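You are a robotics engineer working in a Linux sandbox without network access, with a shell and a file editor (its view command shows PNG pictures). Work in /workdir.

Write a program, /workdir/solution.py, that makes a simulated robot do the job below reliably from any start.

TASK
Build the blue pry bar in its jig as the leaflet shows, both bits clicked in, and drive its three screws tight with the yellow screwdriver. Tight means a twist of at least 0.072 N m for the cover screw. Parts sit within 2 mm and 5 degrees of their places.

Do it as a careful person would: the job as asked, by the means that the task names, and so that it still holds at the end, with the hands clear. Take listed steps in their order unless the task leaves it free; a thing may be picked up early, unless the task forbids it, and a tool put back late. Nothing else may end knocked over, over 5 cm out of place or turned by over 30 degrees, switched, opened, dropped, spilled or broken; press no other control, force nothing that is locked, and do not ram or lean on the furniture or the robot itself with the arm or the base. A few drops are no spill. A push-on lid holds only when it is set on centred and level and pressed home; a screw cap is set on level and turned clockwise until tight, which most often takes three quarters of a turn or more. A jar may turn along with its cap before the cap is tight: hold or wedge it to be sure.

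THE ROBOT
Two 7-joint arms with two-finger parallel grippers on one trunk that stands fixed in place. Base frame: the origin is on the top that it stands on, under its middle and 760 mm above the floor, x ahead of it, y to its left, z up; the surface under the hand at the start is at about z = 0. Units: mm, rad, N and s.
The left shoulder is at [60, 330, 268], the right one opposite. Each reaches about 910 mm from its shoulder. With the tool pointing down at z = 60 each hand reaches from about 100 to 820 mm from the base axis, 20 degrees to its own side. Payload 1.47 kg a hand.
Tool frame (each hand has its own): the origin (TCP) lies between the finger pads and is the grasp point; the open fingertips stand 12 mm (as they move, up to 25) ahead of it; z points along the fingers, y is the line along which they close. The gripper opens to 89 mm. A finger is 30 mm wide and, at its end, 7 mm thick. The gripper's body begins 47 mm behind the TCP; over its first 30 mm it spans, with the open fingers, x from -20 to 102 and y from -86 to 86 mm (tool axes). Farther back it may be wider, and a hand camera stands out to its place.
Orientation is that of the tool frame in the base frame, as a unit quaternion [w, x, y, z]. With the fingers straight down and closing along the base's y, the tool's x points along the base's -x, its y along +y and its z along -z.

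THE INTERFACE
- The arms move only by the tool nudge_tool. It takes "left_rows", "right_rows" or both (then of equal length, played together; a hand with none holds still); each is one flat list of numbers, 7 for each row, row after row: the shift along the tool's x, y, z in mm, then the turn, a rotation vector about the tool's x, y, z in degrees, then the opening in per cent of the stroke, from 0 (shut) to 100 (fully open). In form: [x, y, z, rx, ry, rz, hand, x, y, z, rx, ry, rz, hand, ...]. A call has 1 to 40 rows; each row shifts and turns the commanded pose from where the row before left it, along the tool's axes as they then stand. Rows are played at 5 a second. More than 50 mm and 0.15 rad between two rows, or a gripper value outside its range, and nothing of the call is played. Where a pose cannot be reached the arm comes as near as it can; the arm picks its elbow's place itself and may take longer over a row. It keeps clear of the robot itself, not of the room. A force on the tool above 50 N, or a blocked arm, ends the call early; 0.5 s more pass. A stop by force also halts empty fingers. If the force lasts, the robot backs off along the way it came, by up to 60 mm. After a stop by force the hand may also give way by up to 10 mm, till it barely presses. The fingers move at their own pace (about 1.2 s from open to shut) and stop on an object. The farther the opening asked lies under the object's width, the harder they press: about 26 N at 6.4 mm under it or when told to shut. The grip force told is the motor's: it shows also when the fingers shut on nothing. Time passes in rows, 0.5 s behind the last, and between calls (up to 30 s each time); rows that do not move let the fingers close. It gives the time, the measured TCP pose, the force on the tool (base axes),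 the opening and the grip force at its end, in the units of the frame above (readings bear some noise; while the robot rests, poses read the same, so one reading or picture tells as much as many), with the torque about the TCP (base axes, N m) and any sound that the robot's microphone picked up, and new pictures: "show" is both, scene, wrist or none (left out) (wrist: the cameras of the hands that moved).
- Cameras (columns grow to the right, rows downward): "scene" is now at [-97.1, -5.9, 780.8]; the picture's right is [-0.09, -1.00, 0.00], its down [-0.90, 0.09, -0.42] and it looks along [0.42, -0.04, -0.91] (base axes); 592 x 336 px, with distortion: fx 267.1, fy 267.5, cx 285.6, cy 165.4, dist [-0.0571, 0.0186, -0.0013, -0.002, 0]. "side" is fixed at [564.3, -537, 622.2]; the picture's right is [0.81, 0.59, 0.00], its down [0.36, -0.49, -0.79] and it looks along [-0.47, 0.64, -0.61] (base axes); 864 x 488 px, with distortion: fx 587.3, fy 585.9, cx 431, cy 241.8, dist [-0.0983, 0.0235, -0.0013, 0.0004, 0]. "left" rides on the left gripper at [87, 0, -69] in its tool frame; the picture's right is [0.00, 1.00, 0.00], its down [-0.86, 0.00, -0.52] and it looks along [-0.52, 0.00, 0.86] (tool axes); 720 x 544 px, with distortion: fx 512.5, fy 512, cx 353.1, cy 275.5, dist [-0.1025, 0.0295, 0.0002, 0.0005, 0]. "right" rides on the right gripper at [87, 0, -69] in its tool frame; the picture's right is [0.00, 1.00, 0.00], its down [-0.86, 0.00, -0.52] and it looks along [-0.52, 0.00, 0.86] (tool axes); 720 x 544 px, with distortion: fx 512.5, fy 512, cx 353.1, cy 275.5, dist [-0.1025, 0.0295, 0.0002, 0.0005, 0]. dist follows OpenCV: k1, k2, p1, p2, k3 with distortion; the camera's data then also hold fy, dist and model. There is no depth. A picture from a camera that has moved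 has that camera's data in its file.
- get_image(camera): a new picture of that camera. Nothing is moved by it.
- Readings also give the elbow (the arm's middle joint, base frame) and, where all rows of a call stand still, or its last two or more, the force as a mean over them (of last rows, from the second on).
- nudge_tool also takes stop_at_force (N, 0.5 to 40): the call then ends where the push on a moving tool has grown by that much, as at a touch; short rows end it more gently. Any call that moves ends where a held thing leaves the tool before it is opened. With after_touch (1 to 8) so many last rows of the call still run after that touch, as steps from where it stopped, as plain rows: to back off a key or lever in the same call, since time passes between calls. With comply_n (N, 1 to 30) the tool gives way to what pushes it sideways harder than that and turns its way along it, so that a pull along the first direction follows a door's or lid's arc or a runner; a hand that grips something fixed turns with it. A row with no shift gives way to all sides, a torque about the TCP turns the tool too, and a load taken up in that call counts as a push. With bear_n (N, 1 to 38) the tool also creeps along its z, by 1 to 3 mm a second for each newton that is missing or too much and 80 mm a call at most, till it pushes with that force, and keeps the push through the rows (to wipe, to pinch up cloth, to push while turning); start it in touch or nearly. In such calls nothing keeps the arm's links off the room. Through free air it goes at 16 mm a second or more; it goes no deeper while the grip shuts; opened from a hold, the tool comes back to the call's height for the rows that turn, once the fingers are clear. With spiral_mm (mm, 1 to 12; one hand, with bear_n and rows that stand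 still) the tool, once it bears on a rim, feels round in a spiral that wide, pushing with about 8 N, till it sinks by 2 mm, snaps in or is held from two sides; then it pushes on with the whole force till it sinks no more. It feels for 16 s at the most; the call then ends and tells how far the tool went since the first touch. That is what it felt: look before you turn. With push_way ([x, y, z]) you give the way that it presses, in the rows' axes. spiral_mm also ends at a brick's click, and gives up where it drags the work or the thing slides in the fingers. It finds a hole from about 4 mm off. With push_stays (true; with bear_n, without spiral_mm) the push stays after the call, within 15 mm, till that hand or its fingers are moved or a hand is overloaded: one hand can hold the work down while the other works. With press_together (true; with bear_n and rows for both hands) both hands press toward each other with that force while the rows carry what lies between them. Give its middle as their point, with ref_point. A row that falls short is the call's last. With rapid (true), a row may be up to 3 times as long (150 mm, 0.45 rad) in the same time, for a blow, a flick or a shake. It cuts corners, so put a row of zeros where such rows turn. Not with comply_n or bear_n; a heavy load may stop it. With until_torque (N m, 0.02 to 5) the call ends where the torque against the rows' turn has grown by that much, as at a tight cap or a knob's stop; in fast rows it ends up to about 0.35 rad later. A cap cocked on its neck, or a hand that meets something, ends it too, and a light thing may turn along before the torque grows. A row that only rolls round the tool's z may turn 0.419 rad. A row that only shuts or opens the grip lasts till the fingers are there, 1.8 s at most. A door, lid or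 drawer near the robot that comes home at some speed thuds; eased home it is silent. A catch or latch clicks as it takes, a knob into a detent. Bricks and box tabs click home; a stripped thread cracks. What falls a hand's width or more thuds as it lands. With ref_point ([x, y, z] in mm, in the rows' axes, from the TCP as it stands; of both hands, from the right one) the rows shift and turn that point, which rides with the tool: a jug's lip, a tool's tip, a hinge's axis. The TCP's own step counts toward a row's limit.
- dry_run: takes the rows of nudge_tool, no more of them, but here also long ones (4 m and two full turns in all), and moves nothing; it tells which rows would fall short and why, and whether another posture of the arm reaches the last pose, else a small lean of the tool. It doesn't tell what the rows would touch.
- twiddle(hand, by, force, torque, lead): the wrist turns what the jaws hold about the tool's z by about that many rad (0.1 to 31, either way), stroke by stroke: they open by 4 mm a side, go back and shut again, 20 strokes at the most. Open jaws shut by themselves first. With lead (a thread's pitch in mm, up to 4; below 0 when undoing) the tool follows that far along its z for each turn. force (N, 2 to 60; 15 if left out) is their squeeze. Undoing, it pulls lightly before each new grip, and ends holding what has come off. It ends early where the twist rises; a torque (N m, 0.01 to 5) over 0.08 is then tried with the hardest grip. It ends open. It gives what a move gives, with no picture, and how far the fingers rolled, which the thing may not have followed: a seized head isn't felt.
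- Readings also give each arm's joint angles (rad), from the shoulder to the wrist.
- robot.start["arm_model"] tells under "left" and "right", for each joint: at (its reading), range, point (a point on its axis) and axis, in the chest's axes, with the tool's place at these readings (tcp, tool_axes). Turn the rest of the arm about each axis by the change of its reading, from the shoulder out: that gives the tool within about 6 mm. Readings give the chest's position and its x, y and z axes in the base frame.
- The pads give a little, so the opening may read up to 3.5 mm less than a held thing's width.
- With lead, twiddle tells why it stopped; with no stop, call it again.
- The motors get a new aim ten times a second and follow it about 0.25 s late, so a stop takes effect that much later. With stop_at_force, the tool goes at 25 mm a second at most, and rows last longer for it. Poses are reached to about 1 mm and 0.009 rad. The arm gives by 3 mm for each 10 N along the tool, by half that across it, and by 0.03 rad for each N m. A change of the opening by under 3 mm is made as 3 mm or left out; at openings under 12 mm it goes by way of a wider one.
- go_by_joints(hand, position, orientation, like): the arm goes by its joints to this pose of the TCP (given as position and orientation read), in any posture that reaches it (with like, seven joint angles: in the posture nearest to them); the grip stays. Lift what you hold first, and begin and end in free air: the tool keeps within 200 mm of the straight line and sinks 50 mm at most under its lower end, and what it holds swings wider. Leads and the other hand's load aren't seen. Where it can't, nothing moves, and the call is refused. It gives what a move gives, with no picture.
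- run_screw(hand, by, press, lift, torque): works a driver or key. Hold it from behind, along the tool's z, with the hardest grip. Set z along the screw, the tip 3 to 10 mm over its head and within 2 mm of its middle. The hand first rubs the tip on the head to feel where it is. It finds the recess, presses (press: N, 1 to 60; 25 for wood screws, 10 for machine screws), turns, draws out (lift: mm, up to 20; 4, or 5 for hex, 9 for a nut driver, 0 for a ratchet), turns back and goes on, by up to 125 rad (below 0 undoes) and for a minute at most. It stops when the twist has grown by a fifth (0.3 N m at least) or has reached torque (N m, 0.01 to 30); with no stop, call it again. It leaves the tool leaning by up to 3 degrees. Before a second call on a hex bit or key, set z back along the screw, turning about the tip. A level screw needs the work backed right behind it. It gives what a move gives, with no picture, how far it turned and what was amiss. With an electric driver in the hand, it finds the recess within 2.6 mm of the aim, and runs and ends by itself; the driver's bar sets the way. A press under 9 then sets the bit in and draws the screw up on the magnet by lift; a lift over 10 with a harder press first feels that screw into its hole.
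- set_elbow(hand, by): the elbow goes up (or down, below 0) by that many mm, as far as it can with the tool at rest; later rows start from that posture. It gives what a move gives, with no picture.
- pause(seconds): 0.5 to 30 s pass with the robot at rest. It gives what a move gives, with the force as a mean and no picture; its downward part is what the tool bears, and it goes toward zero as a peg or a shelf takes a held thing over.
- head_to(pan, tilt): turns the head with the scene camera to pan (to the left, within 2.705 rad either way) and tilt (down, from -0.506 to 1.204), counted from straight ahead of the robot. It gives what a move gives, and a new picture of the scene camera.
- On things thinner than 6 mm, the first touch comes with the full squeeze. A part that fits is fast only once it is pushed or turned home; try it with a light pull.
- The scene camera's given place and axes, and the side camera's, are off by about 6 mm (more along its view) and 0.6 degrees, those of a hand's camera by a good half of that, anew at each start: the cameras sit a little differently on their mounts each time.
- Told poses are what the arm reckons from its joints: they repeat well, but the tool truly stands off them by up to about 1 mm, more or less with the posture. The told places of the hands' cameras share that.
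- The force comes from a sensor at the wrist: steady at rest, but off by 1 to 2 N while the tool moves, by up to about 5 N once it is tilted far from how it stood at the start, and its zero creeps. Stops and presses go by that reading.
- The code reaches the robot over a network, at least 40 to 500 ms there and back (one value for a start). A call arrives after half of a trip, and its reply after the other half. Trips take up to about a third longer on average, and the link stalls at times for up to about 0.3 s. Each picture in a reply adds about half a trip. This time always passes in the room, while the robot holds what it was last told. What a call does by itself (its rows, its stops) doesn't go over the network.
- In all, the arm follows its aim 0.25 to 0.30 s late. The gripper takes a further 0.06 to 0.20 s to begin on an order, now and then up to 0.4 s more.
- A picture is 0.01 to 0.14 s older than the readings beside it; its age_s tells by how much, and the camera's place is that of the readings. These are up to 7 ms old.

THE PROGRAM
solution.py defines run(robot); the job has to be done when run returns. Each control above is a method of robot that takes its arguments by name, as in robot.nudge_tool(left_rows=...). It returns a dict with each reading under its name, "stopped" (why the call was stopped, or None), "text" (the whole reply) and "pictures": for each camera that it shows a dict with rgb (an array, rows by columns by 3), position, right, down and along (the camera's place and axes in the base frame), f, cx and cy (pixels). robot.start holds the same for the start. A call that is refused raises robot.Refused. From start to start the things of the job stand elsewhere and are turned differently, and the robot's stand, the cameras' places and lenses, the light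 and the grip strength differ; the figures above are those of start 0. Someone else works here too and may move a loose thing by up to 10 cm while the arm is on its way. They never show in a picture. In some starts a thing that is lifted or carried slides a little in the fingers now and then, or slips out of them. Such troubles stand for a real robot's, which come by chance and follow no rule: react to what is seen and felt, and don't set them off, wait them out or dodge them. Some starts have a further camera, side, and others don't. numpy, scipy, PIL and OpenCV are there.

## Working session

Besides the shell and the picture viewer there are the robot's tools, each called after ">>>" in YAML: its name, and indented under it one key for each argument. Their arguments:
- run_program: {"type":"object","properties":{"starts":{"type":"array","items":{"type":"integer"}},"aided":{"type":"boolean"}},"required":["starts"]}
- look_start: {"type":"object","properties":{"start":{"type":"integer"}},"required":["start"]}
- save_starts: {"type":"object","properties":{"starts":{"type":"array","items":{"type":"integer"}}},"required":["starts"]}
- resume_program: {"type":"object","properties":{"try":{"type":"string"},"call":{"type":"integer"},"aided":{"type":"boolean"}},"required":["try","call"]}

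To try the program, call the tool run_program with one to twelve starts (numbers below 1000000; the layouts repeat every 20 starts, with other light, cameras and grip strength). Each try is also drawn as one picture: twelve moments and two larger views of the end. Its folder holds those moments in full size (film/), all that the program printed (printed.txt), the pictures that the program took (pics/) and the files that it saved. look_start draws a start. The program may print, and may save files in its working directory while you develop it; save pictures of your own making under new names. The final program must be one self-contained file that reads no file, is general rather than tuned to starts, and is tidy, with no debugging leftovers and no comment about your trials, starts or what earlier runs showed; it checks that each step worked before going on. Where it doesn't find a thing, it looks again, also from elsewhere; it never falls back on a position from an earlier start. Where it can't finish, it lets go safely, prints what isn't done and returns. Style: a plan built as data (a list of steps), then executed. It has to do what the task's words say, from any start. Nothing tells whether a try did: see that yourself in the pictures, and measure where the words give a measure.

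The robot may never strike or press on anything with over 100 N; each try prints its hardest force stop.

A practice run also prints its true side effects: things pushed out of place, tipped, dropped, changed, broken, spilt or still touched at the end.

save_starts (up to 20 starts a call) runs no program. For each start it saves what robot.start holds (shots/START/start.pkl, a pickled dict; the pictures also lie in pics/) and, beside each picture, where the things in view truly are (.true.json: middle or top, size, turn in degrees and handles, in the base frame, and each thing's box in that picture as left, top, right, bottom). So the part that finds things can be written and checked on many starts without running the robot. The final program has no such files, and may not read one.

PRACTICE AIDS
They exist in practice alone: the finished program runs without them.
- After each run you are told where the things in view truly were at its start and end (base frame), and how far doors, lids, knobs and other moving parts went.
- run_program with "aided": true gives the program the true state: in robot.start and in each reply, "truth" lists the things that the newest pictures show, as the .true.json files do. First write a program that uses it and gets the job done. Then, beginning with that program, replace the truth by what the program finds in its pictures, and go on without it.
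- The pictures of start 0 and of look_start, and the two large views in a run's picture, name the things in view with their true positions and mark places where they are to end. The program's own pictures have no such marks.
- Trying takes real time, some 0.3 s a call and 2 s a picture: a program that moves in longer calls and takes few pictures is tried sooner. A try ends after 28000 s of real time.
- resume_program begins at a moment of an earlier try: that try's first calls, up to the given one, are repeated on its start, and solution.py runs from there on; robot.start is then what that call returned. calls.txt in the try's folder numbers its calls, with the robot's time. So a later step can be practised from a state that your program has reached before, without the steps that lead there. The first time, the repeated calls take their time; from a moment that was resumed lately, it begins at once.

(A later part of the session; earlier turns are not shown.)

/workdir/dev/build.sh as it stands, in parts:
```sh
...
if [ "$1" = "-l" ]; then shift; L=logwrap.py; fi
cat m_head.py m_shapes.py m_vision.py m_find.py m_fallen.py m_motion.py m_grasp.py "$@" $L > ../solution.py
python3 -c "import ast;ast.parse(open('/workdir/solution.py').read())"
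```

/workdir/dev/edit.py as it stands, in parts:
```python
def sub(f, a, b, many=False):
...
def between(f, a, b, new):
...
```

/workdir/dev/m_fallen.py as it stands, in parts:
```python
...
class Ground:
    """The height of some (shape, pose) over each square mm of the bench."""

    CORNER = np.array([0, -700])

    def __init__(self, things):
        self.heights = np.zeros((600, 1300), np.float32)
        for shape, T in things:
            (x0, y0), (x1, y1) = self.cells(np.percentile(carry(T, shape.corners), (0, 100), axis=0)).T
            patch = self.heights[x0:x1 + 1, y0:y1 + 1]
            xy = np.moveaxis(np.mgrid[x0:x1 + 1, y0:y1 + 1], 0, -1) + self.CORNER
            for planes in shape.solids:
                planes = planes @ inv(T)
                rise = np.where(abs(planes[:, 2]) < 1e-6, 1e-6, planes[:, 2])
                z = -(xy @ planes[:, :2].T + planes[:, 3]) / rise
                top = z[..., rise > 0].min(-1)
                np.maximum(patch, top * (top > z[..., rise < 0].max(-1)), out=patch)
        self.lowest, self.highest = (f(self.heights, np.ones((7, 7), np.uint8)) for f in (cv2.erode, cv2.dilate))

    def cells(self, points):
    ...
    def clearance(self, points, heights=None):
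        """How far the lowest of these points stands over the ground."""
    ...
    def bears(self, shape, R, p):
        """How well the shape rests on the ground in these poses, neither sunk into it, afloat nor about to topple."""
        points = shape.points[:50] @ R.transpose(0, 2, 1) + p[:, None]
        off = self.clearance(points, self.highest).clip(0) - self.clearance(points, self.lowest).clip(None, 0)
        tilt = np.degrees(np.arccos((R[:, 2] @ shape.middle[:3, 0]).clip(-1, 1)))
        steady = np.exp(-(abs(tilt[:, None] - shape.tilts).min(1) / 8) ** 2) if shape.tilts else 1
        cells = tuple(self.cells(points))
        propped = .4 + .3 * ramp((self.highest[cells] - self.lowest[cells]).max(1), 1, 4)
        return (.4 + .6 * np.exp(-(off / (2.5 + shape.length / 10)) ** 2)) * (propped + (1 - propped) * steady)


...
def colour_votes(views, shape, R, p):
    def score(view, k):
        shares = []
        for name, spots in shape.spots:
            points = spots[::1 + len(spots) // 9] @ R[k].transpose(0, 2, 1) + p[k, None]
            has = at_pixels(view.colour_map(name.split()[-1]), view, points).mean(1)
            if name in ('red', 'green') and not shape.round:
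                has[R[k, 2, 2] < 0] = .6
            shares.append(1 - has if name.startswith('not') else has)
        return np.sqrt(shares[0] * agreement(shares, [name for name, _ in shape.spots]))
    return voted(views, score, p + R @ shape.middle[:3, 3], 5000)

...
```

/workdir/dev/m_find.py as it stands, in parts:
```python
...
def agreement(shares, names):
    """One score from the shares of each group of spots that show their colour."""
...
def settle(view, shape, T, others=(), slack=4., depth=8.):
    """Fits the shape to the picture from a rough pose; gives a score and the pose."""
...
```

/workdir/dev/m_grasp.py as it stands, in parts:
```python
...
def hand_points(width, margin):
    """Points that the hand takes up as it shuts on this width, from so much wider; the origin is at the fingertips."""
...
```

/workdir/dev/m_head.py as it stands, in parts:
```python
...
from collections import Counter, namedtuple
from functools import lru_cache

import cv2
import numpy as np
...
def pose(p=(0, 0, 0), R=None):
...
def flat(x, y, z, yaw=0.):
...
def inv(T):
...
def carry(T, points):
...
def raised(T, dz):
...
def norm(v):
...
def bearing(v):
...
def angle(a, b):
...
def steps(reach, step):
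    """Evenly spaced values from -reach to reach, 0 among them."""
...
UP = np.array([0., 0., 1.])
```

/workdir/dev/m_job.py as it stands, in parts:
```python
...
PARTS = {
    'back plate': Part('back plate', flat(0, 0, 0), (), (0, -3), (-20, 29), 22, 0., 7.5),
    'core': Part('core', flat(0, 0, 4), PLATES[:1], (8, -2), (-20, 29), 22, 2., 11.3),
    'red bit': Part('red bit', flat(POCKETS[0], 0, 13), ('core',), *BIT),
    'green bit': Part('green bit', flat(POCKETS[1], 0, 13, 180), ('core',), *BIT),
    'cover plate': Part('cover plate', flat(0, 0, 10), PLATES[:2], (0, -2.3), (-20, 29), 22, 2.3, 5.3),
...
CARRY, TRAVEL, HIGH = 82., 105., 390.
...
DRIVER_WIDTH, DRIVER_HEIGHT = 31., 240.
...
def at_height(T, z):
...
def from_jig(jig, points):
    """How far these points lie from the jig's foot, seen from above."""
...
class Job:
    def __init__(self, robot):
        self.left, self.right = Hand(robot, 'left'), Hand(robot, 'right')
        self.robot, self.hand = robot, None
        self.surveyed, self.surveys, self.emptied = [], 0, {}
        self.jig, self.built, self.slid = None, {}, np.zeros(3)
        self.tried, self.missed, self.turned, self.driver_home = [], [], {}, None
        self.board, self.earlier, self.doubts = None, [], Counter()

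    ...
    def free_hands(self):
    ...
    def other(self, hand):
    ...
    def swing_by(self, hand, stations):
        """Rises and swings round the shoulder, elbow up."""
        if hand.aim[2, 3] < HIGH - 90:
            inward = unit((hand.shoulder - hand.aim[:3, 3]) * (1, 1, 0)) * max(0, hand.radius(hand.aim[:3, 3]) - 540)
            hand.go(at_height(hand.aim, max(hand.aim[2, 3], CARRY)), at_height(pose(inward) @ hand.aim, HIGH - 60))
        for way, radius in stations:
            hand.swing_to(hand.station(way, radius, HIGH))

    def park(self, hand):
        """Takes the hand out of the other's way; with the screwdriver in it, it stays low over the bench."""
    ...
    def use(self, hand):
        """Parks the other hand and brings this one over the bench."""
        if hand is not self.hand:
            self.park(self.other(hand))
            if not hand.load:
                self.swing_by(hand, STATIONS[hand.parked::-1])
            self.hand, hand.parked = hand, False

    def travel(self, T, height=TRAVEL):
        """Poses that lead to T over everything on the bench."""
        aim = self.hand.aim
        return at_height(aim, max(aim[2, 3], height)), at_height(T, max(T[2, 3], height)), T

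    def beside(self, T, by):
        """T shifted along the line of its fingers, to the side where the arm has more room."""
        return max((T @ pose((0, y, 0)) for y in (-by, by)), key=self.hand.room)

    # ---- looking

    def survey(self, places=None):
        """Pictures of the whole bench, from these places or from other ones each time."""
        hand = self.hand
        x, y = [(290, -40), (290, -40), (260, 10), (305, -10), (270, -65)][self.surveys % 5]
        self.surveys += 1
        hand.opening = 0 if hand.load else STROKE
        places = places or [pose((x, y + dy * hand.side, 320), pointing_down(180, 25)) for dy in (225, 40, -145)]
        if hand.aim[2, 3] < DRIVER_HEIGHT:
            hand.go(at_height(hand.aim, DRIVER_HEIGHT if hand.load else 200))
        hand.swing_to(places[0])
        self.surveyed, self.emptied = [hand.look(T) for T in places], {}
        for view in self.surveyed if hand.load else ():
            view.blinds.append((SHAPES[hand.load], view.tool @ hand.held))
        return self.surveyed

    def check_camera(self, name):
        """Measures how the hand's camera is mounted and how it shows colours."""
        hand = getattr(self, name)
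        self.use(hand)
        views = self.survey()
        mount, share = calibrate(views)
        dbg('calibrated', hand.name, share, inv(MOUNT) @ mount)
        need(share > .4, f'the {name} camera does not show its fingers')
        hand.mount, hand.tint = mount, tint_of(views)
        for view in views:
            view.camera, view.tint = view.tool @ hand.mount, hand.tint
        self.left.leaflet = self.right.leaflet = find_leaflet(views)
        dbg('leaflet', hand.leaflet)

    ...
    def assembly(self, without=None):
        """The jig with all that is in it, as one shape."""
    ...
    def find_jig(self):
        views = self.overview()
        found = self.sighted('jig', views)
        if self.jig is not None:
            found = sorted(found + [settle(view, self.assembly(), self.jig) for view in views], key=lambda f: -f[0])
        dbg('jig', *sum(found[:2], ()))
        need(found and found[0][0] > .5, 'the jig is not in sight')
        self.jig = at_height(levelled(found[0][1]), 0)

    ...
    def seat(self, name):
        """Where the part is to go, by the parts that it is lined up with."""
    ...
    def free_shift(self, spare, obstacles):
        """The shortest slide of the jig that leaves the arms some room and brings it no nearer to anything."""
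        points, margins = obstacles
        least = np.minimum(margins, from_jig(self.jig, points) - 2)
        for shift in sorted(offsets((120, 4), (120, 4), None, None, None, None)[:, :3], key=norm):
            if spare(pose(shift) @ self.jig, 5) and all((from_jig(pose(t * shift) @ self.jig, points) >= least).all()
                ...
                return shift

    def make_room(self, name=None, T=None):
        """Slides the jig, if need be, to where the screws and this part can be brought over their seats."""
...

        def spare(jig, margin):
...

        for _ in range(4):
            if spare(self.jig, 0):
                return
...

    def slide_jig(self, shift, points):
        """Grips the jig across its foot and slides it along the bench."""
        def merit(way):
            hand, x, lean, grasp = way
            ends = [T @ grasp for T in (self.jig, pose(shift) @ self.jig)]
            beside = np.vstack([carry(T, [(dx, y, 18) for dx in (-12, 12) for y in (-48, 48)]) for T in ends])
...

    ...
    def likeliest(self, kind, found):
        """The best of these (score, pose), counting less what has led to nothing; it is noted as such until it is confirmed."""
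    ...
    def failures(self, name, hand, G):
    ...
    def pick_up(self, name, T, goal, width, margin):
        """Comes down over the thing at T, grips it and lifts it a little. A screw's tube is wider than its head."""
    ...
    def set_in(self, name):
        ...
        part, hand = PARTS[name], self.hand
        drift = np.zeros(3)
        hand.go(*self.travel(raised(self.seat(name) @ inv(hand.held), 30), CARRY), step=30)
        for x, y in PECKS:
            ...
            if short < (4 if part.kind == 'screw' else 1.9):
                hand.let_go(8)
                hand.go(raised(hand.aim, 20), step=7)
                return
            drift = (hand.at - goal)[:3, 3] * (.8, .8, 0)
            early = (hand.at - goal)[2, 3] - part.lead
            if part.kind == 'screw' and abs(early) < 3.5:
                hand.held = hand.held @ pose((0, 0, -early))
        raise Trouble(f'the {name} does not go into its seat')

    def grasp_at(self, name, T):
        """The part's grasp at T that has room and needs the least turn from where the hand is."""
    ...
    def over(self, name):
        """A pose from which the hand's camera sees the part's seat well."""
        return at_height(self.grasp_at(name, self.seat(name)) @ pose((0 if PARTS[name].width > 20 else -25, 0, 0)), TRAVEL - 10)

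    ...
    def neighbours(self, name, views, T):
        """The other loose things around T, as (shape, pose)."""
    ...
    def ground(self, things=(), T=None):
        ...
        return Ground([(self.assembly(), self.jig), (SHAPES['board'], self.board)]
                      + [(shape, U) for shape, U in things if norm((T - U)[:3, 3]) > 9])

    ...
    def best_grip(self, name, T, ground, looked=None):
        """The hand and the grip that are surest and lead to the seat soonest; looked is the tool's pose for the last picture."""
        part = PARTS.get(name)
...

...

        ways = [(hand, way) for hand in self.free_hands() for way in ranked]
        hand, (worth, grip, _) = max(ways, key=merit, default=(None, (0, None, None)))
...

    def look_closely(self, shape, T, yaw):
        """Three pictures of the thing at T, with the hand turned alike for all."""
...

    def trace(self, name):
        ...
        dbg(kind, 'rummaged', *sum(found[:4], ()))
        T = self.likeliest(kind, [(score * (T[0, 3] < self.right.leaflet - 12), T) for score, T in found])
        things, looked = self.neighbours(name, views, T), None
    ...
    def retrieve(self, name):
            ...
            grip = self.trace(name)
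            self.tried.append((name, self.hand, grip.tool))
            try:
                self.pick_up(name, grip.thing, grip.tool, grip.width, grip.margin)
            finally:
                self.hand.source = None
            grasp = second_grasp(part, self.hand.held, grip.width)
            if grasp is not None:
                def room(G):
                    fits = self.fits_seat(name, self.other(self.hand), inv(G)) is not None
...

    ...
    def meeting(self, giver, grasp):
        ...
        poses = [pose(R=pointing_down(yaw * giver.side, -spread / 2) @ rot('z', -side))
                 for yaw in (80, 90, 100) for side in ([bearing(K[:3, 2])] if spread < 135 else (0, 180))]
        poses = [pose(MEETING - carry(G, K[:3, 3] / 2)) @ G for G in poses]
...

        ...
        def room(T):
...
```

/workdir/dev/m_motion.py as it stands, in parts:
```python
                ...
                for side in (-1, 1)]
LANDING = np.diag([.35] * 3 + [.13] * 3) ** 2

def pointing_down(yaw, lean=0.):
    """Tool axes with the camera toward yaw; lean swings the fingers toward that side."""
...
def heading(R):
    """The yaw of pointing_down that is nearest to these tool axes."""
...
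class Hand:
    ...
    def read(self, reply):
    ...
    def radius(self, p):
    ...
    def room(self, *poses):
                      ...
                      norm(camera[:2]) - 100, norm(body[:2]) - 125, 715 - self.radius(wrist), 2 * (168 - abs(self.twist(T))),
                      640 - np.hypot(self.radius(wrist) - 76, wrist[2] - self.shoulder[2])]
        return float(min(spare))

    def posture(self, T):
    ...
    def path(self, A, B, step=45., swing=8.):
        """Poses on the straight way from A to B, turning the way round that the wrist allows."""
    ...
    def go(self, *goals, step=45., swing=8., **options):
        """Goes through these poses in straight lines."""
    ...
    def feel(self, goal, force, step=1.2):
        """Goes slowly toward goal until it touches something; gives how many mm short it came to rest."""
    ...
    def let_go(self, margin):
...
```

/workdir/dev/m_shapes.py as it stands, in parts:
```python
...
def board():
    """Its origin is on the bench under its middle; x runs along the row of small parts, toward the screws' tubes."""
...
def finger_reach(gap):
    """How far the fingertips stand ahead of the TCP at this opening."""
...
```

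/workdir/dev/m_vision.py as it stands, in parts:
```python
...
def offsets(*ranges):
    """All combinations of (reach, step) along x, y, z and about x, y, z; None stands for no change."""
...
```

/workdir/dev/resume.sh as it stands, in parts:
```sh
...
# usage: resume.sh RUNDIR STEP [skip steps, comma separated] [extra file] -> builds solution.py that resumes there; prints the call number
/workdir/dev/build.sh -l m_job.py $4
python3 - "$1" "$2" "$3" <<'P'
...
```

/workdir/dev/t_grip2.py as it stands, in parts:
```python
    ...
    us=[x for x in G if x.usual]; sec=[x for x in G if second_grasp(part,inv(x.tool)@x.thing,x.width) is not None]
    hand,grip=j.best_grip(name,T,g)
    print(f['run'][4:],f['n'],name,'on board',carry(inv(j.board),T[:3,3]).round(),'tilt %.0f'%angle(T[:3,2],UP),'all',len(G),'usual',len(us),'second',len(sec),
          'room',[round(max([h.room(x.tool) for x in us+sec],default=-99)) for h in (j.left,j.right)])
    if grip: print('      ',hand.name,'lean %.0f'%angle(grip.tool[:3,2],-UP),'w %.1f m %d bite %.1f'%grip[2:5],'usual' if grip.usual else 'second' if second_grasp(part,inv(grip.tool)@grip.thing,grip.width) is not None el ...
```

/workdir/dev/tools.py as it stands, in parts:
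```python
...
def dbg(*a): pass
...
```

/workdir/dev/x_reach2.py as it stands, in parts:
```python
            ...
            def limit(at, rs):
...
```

```bash
cd /workdir; python3 - <<'E'
exec(open('dev/edit.py').read())
# ground limit, blue groups
sub('m_fallen.py','''    """The height of some (shape, pose) over each square mm of the bench."""''','''    """The height of some (shape, pose) over each square mm of the bench, which ends at x = limit."""''')
sub('m_fallen.py','''    def __init__(self, things):
        self.heights = np.zeros((600, 1300), np.float32)
''','''    def __init__(self, things, limit):
        self.heights, self.limit = np.zeros((600, 1300), np.float32), limit
''')
sub('m_fallen.py','''        return (.4 + .6 * np.exp(-(off / (2.5 + shape.length / 10)) ** 2)) * (propped + (1 - propped) * steady)
''','''        touching = .4 + .6 * np.exp(-(off / (2.5 + shape.length / 10)) ** 2)
        return touching * (propped + (1 - propped) * steady) * (points[..., 0].mean(1) < self.limit)
''')
sub('m_fallen.py','''        return np.sqrt(shares[0] * agreement(shares, [name for name, _ in shape.spots]))
''','''        names = [name for name, _ in shape.spots]
        return np.sqrt(np.min([has for name, has in zip(names, shares) if name == names[0]], 0) * agreement(shares, names))
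''')
# motion
sub('m_motion.py','''LANDING = ''','''NEARBY = sorted(offsets((60, 6), (60, 6), None, None, None, None)[:, :3], key=norm)
LANDING = ''')
sub('m_motion.py','''                      640 - np.hypot(self.radius(wrist) - 76, wrist[2] - self.shoulder[2])]
        return float(min(spare))
''','''                      640 - np.hypot(self.radius(wrist) - 76, wrist[2] - self.shoulder[2]), wrist[2] - 120]
        return float(min(spare))

    def eased(self, T):
        """T, shifted over the bench no farther than it takes to leave the arm some room."""
        return next((pose(shift) @ T for shift in NEARBY if self.room(pose(shift) @ T) > 2), T)
''')
open('dev/m_grasp.py','a').write('''

def strokes(shape, T, ground):
    """Each way for the shut fingers to push the thing toward open ground, as (worth, the tool's first pose, the push)."""
    points = carry(T, shape.points[:200])
    patch = offsets((21, 3), (21, 3), None, None, None, None)[:, :3] + points.mean(0)
    for way, length, (yaw, deep, wide) in product(range(0, 360, 15), (15, 30), ((0, 15, 7), (90, 7, 15))):
        frame, R = flat(*points.mean(0)[:2], 0, way), pointing_down(way + yaw)
        shifts = np.outer(np.linspace(0, length, 10), frame[:3, 0])[:, None]
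        struck = (ground.clearance((points + shifts)[..., None, :]) < -2).any(0).mean()
        heights = ground.heights[tuple(ground.cells(patch + shifts[-1]))]
        crowded = (heights > heights[len(patch) // 2] + 2).mean()
        x, y, z = carry(inv(frame), points).T
        for side in steps(shape.length / 2 + 8, 2 + shape.length / 12):
            ahead = abs(y - side) < wide - 2
            if ahead.any():
                start = carry(frame, (x[ahead].min() - deep - 3, side, 0))
                floor = .8 - ground.clearance(start + hand_points(0, 3) @ R.T + shifts).min()
                catch = z[ahead & (x < x[ahead].min() + 5)].max() - floor
                if catch > 1.8:
                    worth = 2 * min(catch, 5) + 5 * ahead.mean() - 20 * struck - 30 * crowded
                    yield worth, pose(start + (floor + finger_reach(0)) * UP, R), shifts[-1, 0]
''')
sub('m_head.py','from functools import lru_cache\n','from functools import lru_cache\nfrom itertools import product\n')
J='m_job.py'
sub(J,"hand.go(at_height(hand.aim, max(hand.aim[2, 3], CARRY)), at_height(pose(inward) @ hand.aim, HIGH - 60))",
"hand.go(hand.eased(at_height(hand.aim, max(hand.aim[2, 3], CARRY))),\n                    *(hand.eased(at_height(pose(inward) @ hand.aim, z)) for z in (210, HIGH - 60) if z > hand.aim[2, 3]))")
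sub(J,'''        if hand is not self.hand:
            self.park(self.other(hand))
            if not hand.load:''','''        self.park(self.other(hand))
        if hand is not self.hand:
            if not hand.load:''')
between(J,'        aim = self.hand.aim\n','    # ---- looking','''        hand = self.hand
        way = [at_height(P, max(P[2, 3], height)) for P in (hand.aim, T)]
        if hand.room(*hand.path(*way)) < min(-2, hand.room(hand.aim, T) - 2):
            way = map(hand.eased, (way[0], *hand.path(*way)))
        return *way, T

    def beside(self, T, by):
        """T shifted along the line of its fingers, to the side where the arm has more room."""
        return self.hand.eased(max((T @ pose((0, y, 0)) for y in (-by, by)), key=self.hand.room))

''')
sub(J,'''            hand.go(at_height(hand.aim, DRIVER_HEIGHT if hand.load else 200))''','''            hand.go(hand.eased(at_height(hand.aim, DRIVER_HEIGHT if hand.load else 200)))''')
sub(J,'''        return at_height(self.grasp_at(name, self.seat(name)) @ pose((0 if PARTS[name].width > 20 else -25, 0, 0)), TRAVEL - 10)''',
'''        grasp = self.grasp_at(name, self.seat(name))
        return self.hand.eased(at_height(grasp @ pose((0 if PARTS[name].width > 20 else -25, 0, 0)), TRAVEL - 10))''')
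sub(J,'''            found = sorted(found + [settle(view, self.assembly(), self.jig) for view in views], key=lambda f: -f[0])
''','''            stayed = [settle(view, self.assembly(), self.jig) for view in views]
            found = sorted(found + [(min(3 * score, max(score, .55)), T) for score, T in stayed], key=lambda f: -f[0])
''')
between(J,'        for shift in sorted(offsets((120, 4)','    def make_room','''        for wanted, shift in product((12, 5), sorted(offsets((120, 4), (120, 4), None, None, None, None)[:, :3], key=norm)):
            if all((from_jig(pose(t * shift) @ self.jig, points) >= least).all() for t in (1, .75, .5, .25)):
                if spare(pose(shift) @ self.jig, wanted):
                    return shift

''')
sub(J,"            if spare(self.jig, 0):","            if spare(self.jig, -1):")
sub(J,'''        drift = np.zeros(3)
''','''        drift, longer = np.zeros(3), 0
''')
sub(J,'''            if part.kind == 'screw' and abs(early) < 3.5:
                hand.held = hand.held @ pose((0, 0, -early))
''','''            if part.kind == 'screw' and -1 < longer + early < 3.5:
                hand.held, longer = hand.held @ pose((0, 0, -early)), longer + early
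''')
sub(J,"if norm((T - U)[:3, 3]) > 9])","if norm((T - U)[:3, 3]) > 9], self.right.leaflet - 12)")
between(J,"        ways = [(hand, way) for hand in self.free_hands() for way in ranked]","    def look_closely",'''        best, hand, grip = max(((merit(hand, *way), hand, way[1]) for hand in self.free_hands() for way in ranked),
                               key=lambda m: m[0], default=(-np.inf, None, None))
        dbg('  grip', len(ranked), hand and hand.name, best, *(grip[1:] if grip else ()))
        return best, hand, grip

    def sweep(self, shape, T, ground):
        """Pushes the thing toward open ground with the shut fingers; gives the push, or None if there is no way."""
        hand = self.hand

        def merit(way):
            worth, start, push = way
            return (worth + 9 * min(hand.room(start, pose(push) @ start), 0) - angle(start[:3, 0], hand.aim[:3, 0]) / 60
                    - 5 * self.failures('sweep', hand, start))

        ways = [(worth, start @ flat(0, 0, 0, a), push) for worth, start, push in strokes(shape, T, ground) for a in (0, 180)]
        worth, start, push = max(ways, key=merit, default=(0, None, None))
        dbg('  sweep', len(ways), worth, start, push)
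        if start is None or hand.room(start) < -3:
            return None
        self.tried.append(('sweep', hand, start))
        hand.opening = 0
        hand.go(*self.travel(raised(start, 22), CARRY))
        hand.grip(0)
        if hand.feel(start, 3) < 2.5:
            hand.feel(pose(push) @ raised(hand.aim, .3), 8)
        push = (hand.at - start)[:3, 3] * (1, 1, 0)
        dbg('  swept', push, hand.at[2, 3] - start[2, 3], hand.force)
        hand.go(raised(hand.aim, 25), step=8)
        return push

''')
sub(J,'''        def merit(way):
            hand, (worth, grip, held) = way
''','''        def merit(hand, worth, grip, held):
''')
sub(J,'''"""The hand and the grip that are surest and lead to the seat soonest; looked is the tool's pose for the last picture."""''',
'''"""The surest grip that leads to the seat soonest, as (merit, hand, grip); looked is the tool's pose for the last picture."""''')
between(J,"        T = self.likeliest(kind, [(score *","            self.use(hand)\n            views = self.look_closely",'''        T = self.likeliest('fallen ' + kind, found)
        things, looked = self.neighbours(name, views, T), None
        for _ in range(8):
            ground = self.ground(things, T)
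            merit, hand, grip = self.best_grip(name, T, ground, looked)
            push = self.sweep(shape, T, ground) if looked is not None and merit < 4 + 3 * self.fumbles else None
            if push is not None:
                T, hand, yaw, self.fumbles = pose(.8 * push) @ T, self.hand, heading(self.hand.aim[:3, :3]), 0
            elif merit < -20:
                hand, yaw = max(product(self.free_hands(), range(0, 360, 45)),
                                key=lambda w: min(w[0].room(pose((*T[:2, 3], CARRY), pointing_down(w[1]))), 30)
                                - 30 * (looked is not None and angle(looked[:3, 1], pointing_down(w[1])[:, 1]) < 60))
            elif looked is not None and hand is self.hand and angle(looked[:3, 1], grip.tool[:3, 1]) < 25:
                self.missed.pop()
                return grip
            else:
                yaw = heading(grip.tool[:3, :3])
''')
sub(J,'''            self.tried.append((name, self.hand, grip.tool))
            try:
                self.pick_up(name, grip.thing, grip.tool, grip.width, grip.margin)
            finally:
                self.hand.source = None
''','''            self.tried.append((name, self.hand, grip.tool))
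            self.fumbles += 1
            try:
                self.pick_up(name, grip.thing, grip.tool, grip.width, grip.margin)
            finally:
                self.hand.source = None
            self.fumbles = 0
''')
sub(J,"self.board, self.earlier, self.doubts = None, [], Counter()","self.board, self.earlier, self.doubts, self.fumbles = None, [], Counter(), 0")
sub(J,"for side in ([bearing(K[:3, 2])] if spread < 135 else (0, 180))]","for side in ([bearing(K[:3, 2])] if spread < 165 else (0, 180))]")
sub(J,'''        hand = self.hand
        if hand and hand.load:
            hand.grip(0)
''','''        hand = self.hand
        if hand:
            self.park(self.other(hand))
        if hand and hand.load:
            hand.grip(0)
''')
sub(J,'''            hand.let_go(8)
            hand.go(raised(hand.aim, 30), step=8)
        elif''','''            hand.let_go(8)
            hand.go(raised(hand.aim, 30) if hand.aim[2, 3] < 70 else hand.eased(hand.aim), step=8)
        elif''')
sub('t_grip2.py','hand,grip=j.best_grip(name,T,g)','m,hand,grip=j.best_grip(name,T,g); st=max(strokes(shape,T,g),key=lambda w:w[0],default=None)')
sub('t_grip2.py',"    if grip: print","    print('merit %.0f'%m,'stroke',st and ('%.1f'%st[0],(st[2]@j.board[:3,:3]).round()[:2].tolist(),round(st[1][2,3]-25)))\n    if 0: print")
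E
time OMP_NUM_THREADS=1 timeout 400 python3 -u dev/t_grip2.py | tr '\n' ' ' | sed 's/start/\nstart/g; s/on board//g; s/  */ /g; s/room \[[^]]*\]//g' | cut -c1-150
```

```text
start1 31 front screw [147. -55. 17.] tilt 80 all 819 usual 0 second 16  merit 22 stroke ('14.7', [10.0, -11.0], 17) 
start1 42 middle screw [148. -55. 18.] tilt 80 all 689 usual 0 second 0  merit 16 stroke ('14.6', [13.0, -8.0], 17) 
start1 60 rear screw [112. -58. 8.] tilt 1 all 1216 usual 40 second 0  merit 28 stroke ('15.0', [-6.0, 29.0], 9) 
start1 70 green bit [ 22. -60. 10.] tilt 60 all 0 usual 0 second 0  merit -inf stroke ('5.3', [15.0, -1.0], 9) 
start1 116 back plate [ 2. 47. 21.] tilt 5 all 495 usual 36 second 0  merit 30 stroke ('14.9', [-11.0, -10.0], 8) 
start3 31 front screw [207. -44. 17.] tilt 180 all 466 usual 0 second 237  merit 28 stroke ('14.2', [-10.0, 28.0], 1) 
start3 41 middle screw [207. -45. 16.] tilt 180 all 396 usual 0 second 194  merit 27 stroke ('13.8', [-10.0, 28.0], 1) 
start3 51 rear screw [126. -47. 17.] tilt 180 all 3569 usual 0 second 1669  merit 30 stroke ('15.0', [17.0, -25.0], 9) 
start3 61 green bit [103. -48. 13.] tilt 116 all 211 usual 0 second 0  merit 15 stroke ('14.3', [-11.0, 10.0], 9) 
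start3 77 red bit [ 56. -67. 12.] tilt 2 all 0 usual 0 second 0  merit -inf stroke ('13.5', [10.0, 11.0], 9) 
start3 87 clip [-29. -64. 17.] tilt 2 all 1346 usual 60 second 0  merit 30 stroke ('12.8', [-10.0, 28.0], 17) 
start3 102 back plate [103. -30. 11.] tilt 8 all 494 usual 34 second 0  merit 30 stroke ('14.0', [30.0, 2.0], 20) 
start3 112 core [67. 4. 16.] tilt 12 all 329 usual 28 second 0  merit 29 stroke ('14.4', [15.0, 1.0], 8) 
start3 122 cover plate [120. 23. 14.] tilt 23 all 305 usual 4 second 0  merit 23 stroke ('14.4', [-15.0, -1.0], 1) 
start6 30 front screw [123. -30. 7.] tilt 81 all 0 usual 0 second 0  merit -inf stroke ('12.8', [22.0, 21.0], 8) 
start6 40 middle screw [122. -33. 1.] tilt 36 all 1823 usual 0 second 0  merit 18 stroke ('13.7', [22.0, 21.0], 8) 
start6 62 rear screw [143. -54. 1.] tilt 0 all 1513 usual 120 second 0  merit 30 stroke ('13.9', [-9.0, -29.0], 1) 
start6 72 green bit [ 82. -53. 12.] tilt 59 all 108 usual 0 second 0  merit 12 stroke ('12.4', [7.0, -13.0], 8) 
start6 82 red bit [ 28. -61. 19.] tilt 77 all 740 usual 20 second 0  merit 28 stroke ('14.6', [1.0, 30.0], 16) 
start6 92 clip [ 68. -39. 9.] tilt 2 all 324 usual 36 second 0  merit 28 stroke ('11.9', [-4.0, -14.0], 8) 
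start6 117 back plate [ 57. -28. 17.] tilt 5 all 404 usual 8 second 0  merit 27 stroke ('14.9', [30.0, -1.0], 8) 
start6 127 core [28. 11. 16.] tilt 6 all 282 usual 28 second 0  merit 29 stroke ('14.4', [-30.0, 1.0], 8) 
start6 137 cover plate [65. 34. 18.] tilt 11 all 623 usual 20 second 0  merit 26 stroke ('14.9', [15.0, -0.0], 8) 
start5 31 front screw [160. -44. 16.] tilt 78 all 109 usual 0 second 0  merit 15 stroke ('14.5', [-14.0, -4.0], 17) 
start5 42 middle screw [ 99. -63. 10.] tilt 76 all 601 usual 0 second 0  merit 18 stroke ('7.0', [-7.0, -13.0], 9) 
start5 52 rear screw [118. -75. 10.] tilt 77 all 198 usual 0 second 37  merit 24 stroke ('14.0', [-4.0, -14.0], 9) 
start5 62 green bit [135. -91. 2.] tilt 122 all 31 usual 0 second 0  merit 11 stroke ('14.7', [0.0, -15.0], 1) 
start5 72 red bit [138. -51. 8.] tilt 159 all 104 usual 0 second 0  merit 11 stroke ('11.8', [-0.0, 30.0], 1) 
start5 82 clip [ 56. -67. 21.] tilt 29 all 86 usual 52 second 0  merit 26 stroke ('13.0', [-14.0, 4.0], 9) 
start5 107 back plate [ 75. -38. 17.] tilt 7 all 136 usual 6 second 0  merit 21 stroke ('14.7', [15.0, -0.0], 9) 
start5 117 core [ 30. 114. 40.] tilt 111 all 338 usual 0 second 287  merit 21 stroke ('15.0', [-14.0, 4.0], 8) 
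start5 127 cover plate [48. 35. 14.] tilt 31 all 88 usual 0 second 0  merit 12 stroke ('14.8', [-30.0, 1.0], 9) 
real	2m24.232s
user	2m22.753s
sys	0m0.223s
```

```bash
cd /workdir && ls -la . dev | head -100 && wc -l dev/m_*.py && cat dev/build.sh && cat dev/x_slip.py
```

```text
.:
total 152
drwxr-xr-x  8 agent agent   4096 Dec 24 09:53 .
drwxr-xr-x 22 root  root    4096 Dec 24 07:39 ..
drwx------  3 agent agent   4096 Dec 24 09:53 .config
drwxr-xr-x  2 agent agent   4096 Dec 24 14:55 dev
drwxr-xr-x  2 agent agent   4096 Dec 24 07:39 pics
drwxr-xr-x 81 agent agent   4096 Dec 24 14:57 runs
drwxr-xr-x 22 agent agent   4096 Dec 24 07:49 shots
-rw-r--r--  1 agent agent 113339 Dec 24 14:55 solution.py
drwxr-xr-x  3 agent agent   4096 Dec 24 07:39 start0

dev:
total 544
drwxr-xr-x 2 agent agent  4096 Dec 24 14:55 .
drwxr-xr-x 8 agent agent  4096 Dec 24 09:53 ..
-rw-r--r-- 1 agent agent   512 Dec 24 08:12 an1.py
-rw-r--r-- 1 agent agent  6242 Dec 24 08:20 ba0.py
-rw-r--r-- 1 agent agent  1718 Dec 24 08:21 ba1.py
-rw-r--r-- 1 agent agent  4027 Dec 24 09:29 ba_drv.py
-rw-r--r-- 1 agent agent  2853 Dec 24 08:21 ba_jig.pkl
-rw-r--r-- 1 agent agent  5216 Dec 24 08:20 ba_tray.pkl
-rw-r--r-- 1 agent agent  2223 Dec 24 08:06 base0.py
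-rw-r--r-- 1 agent agent   566 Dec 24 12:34 brief.py
-rwxr-xr-x 1 agent agent   324 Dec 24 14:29 build.sh
-rw-r--r-- 1 agent agent 19952 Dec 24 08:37 cal1.pkl
-rw-r--r-- 1 agent agent  1721 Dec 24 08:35 cal1.py
-rw-r--r-- 1 agent agent  2577 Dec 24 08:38 cal2.py
-rw-r--r-- 1 agent agent   486 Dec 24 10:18 call.py
-rw-r--r-- 1 agent agent   337 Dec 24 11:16 edit.py
-rw-r--r-- 1 agent agent  1981 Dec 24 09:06 lay.py
-rw-r--r-- 1 agent agent 85102 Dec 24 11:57 layouts.pkl
-rw-r--r-- 1 agent agent  3225 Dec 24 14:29 logwrap.py
-rw-r--r-- 1 agent agent 10625 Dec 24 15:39 m_fallen.py
-rw-r--r-- 1 agent agent 11294 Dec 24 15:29 m_find.py
-rw-r--r-- 1 agent agent  5719 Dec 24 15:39 m_grasp.py
-rw-r--r-- 1 agent agent  1663 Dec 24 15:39 m_head.py
-rw-r--r-- 1 agent agent 52288 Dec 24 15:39 m_job.py
-rw-r--r-- 1 agent agent 10715 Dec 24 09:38 m_job_draft.py
-rw-r--r-- 1 agent agent 28345 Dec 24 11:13 m_job_v1.py
-rw-r--r-- 1 agent agent 34762 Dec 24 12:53 m_job_v2.py
-rw-r--r-- 1 agent agent 41012 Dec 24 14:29 m_job_v3.py
-rw-r--r-- 1 agent agent  9426 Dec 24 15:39 m_motion.py
-rw-r--r-- 1 agent agent 12163 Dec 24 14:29 m_shapes.py
-rw-r--r-- 1 agent agent  9916 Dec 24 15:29 m_vision.py
-rw-r--r-- 1 agent agent   602 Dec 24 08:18 mont.py
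-rw-r--r-- 1 agent agent  3305 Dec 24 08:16 motion0.py
-rw-r--r-- 1 agent agent  7295 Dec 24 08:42 mounts.pkl
-rwxr-xr-x 1 agent agent   569 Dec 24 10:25 resume.sh
-rwxr-xr-x 1 agent agent   349 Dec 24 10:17 short.sh
-rwxr-xr-x 1 agent agent   522 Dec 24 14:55 sum.sh
-rw-r--r-- 1 agent agent   613 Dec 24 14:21 t_board.py
-rw-r--r-- 1 agent agent  1522 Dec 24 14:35 t_close.py
-rw-r--r-- 1 agent agent   778 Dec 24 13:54 t_fallen.py
-rw-r--r-- 1 agent agent  1296 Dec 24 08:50 t_find.py
-rw-r--r-- 1 agent agent  1270 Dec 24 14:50 t_grip.py
-rw-r--r-- 1 agent agent  1399 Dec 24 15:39 t_grip2.py
-rw-r--r-- 1 agent agent   823 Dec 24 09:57 t_heads.py
-rw-r--r-- 1 agent agent  1016 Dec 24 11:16 t_room.py
-rw-r--r-- 1 agent agent  1766 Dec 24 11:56 t_sight.py
-rw-r--r-- 1 agent agent   604 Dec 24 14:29 t_trace.py
-rw-r--r-- 1 agent agent  5230 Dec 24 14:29 tools.py
-rw-r--r-- 1 agent agent  2465 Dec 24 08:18 vis0.py
-rw-r--r-- 1 agent agent  1222 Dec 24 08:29 x_collect.py
-rw-r--r-- 1 agent agent   773 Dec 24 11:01 x_drag.py
-rw-r--r-- 1 agent agent   561 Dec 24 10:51 x_drive.py
-rw-r--r-- 1 agent agent  2674 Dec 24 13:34 x_drop.py
-rw-r--r-- 1 agent agent  3000 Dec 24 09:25 x_hand.py
-rw-r--r-- 1 agent agent  1956 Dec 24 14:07 x_meet.py
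-rw-r--r-- 1 agent agent  1333 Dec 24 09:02 x_reach.py
-rw-r--r-- 1 agent agent  1577 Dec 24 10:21 x_reach2.py
-rw-r--r-- 1 agent agent   696 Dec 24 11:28 x_slide.py
-rw-r--r-- 1 agent agent  1352 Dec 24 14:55 x_slip.py
   184 dev/m_fallen.py
   209 dev/m_find.py
   104 dev/m_grasp.py
    78 dev/m_head.py
  1011 dev/m_job.py
   240 dev/m_job_draft.py
   589 dev/m_job_v1.py
   711 dev/m_job_v2.py
   816 dev/m_job_v3.py
   196 dev/m_motion.py
   263 dev/m_shapes.py
   200 dev/m_vision.py
  4601 total
#!/bin/bash
# usage: build.sh [-l] files...   (-l adds the dev logging wrapper)
cd /workdir/dev
if [ "$1" = "-l" ]; then shift; L=logwrap.py; fi
cat m_head.py m_shapes.py m_vision.py m_find.py m_fallen.py m_motion.py m_grasp.py "$@" $L > ../solution.py
python3 -c "import ast;ast.parse(open('/workdir/solution.py').read())"


_set_in0 = Job.set_in
_DONE = set()
X_RATE = .45
X_TN = {'back plate': 'pry bar back plate', 'core': 'pry bar core', 'cover plate': 'pry bar cover plate', 'clip': 'pocket clip', 'red bit': 'red banded bit', 'green bit': 'green banded bit', 'screw': 'cover screw'}


def _set_in(self, name):
    rng = np.random.default_rng(int(self.robot.start['left_position'][0] * 10 + self.robot.start['right_position'][1] * 1000) % 99991 + 7 * list(PARTS).index(name))
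    if name not in _DONE and rng.random() < X_RATE:
        _DONE.add(name)
        hand, part = self.hand, PARTS[name]
        poses = []
        for G in self.travel(raised(self.seat(name) @ inv(hand.held), 30), CARRY):
            poses += hand.path(poses[-1] if poses else hand.aim, G, 30)
        n = len(poses) - 1 if rng.random() < .25 else int(rng.integers(1, len(poses) - 1))
        poses = (poses + [poses[-1]] * 3)[:min(n + 3, 40)]
        n = len(poses) - 3
        rows = np.array(hand.rows(hand.aim, poses)[hand.name + '_rows']).reshape(-1, 7)
        rows[n:, 6] = 100 * (part.width + 8) / STROKE
        hand.read(self.robot.nudge_tool(**{hand.name + '_rows': [float(v) for v in rows.ravel()]}))
        hand.reset()
        dbg('DROP', name, poses[n][:3, 3])
        raise Trouble('slip')
    return _set_in0(self, name)


Job.set_in = _set_in
PLAN[17:] = []
TIDYING[:2] = []
```

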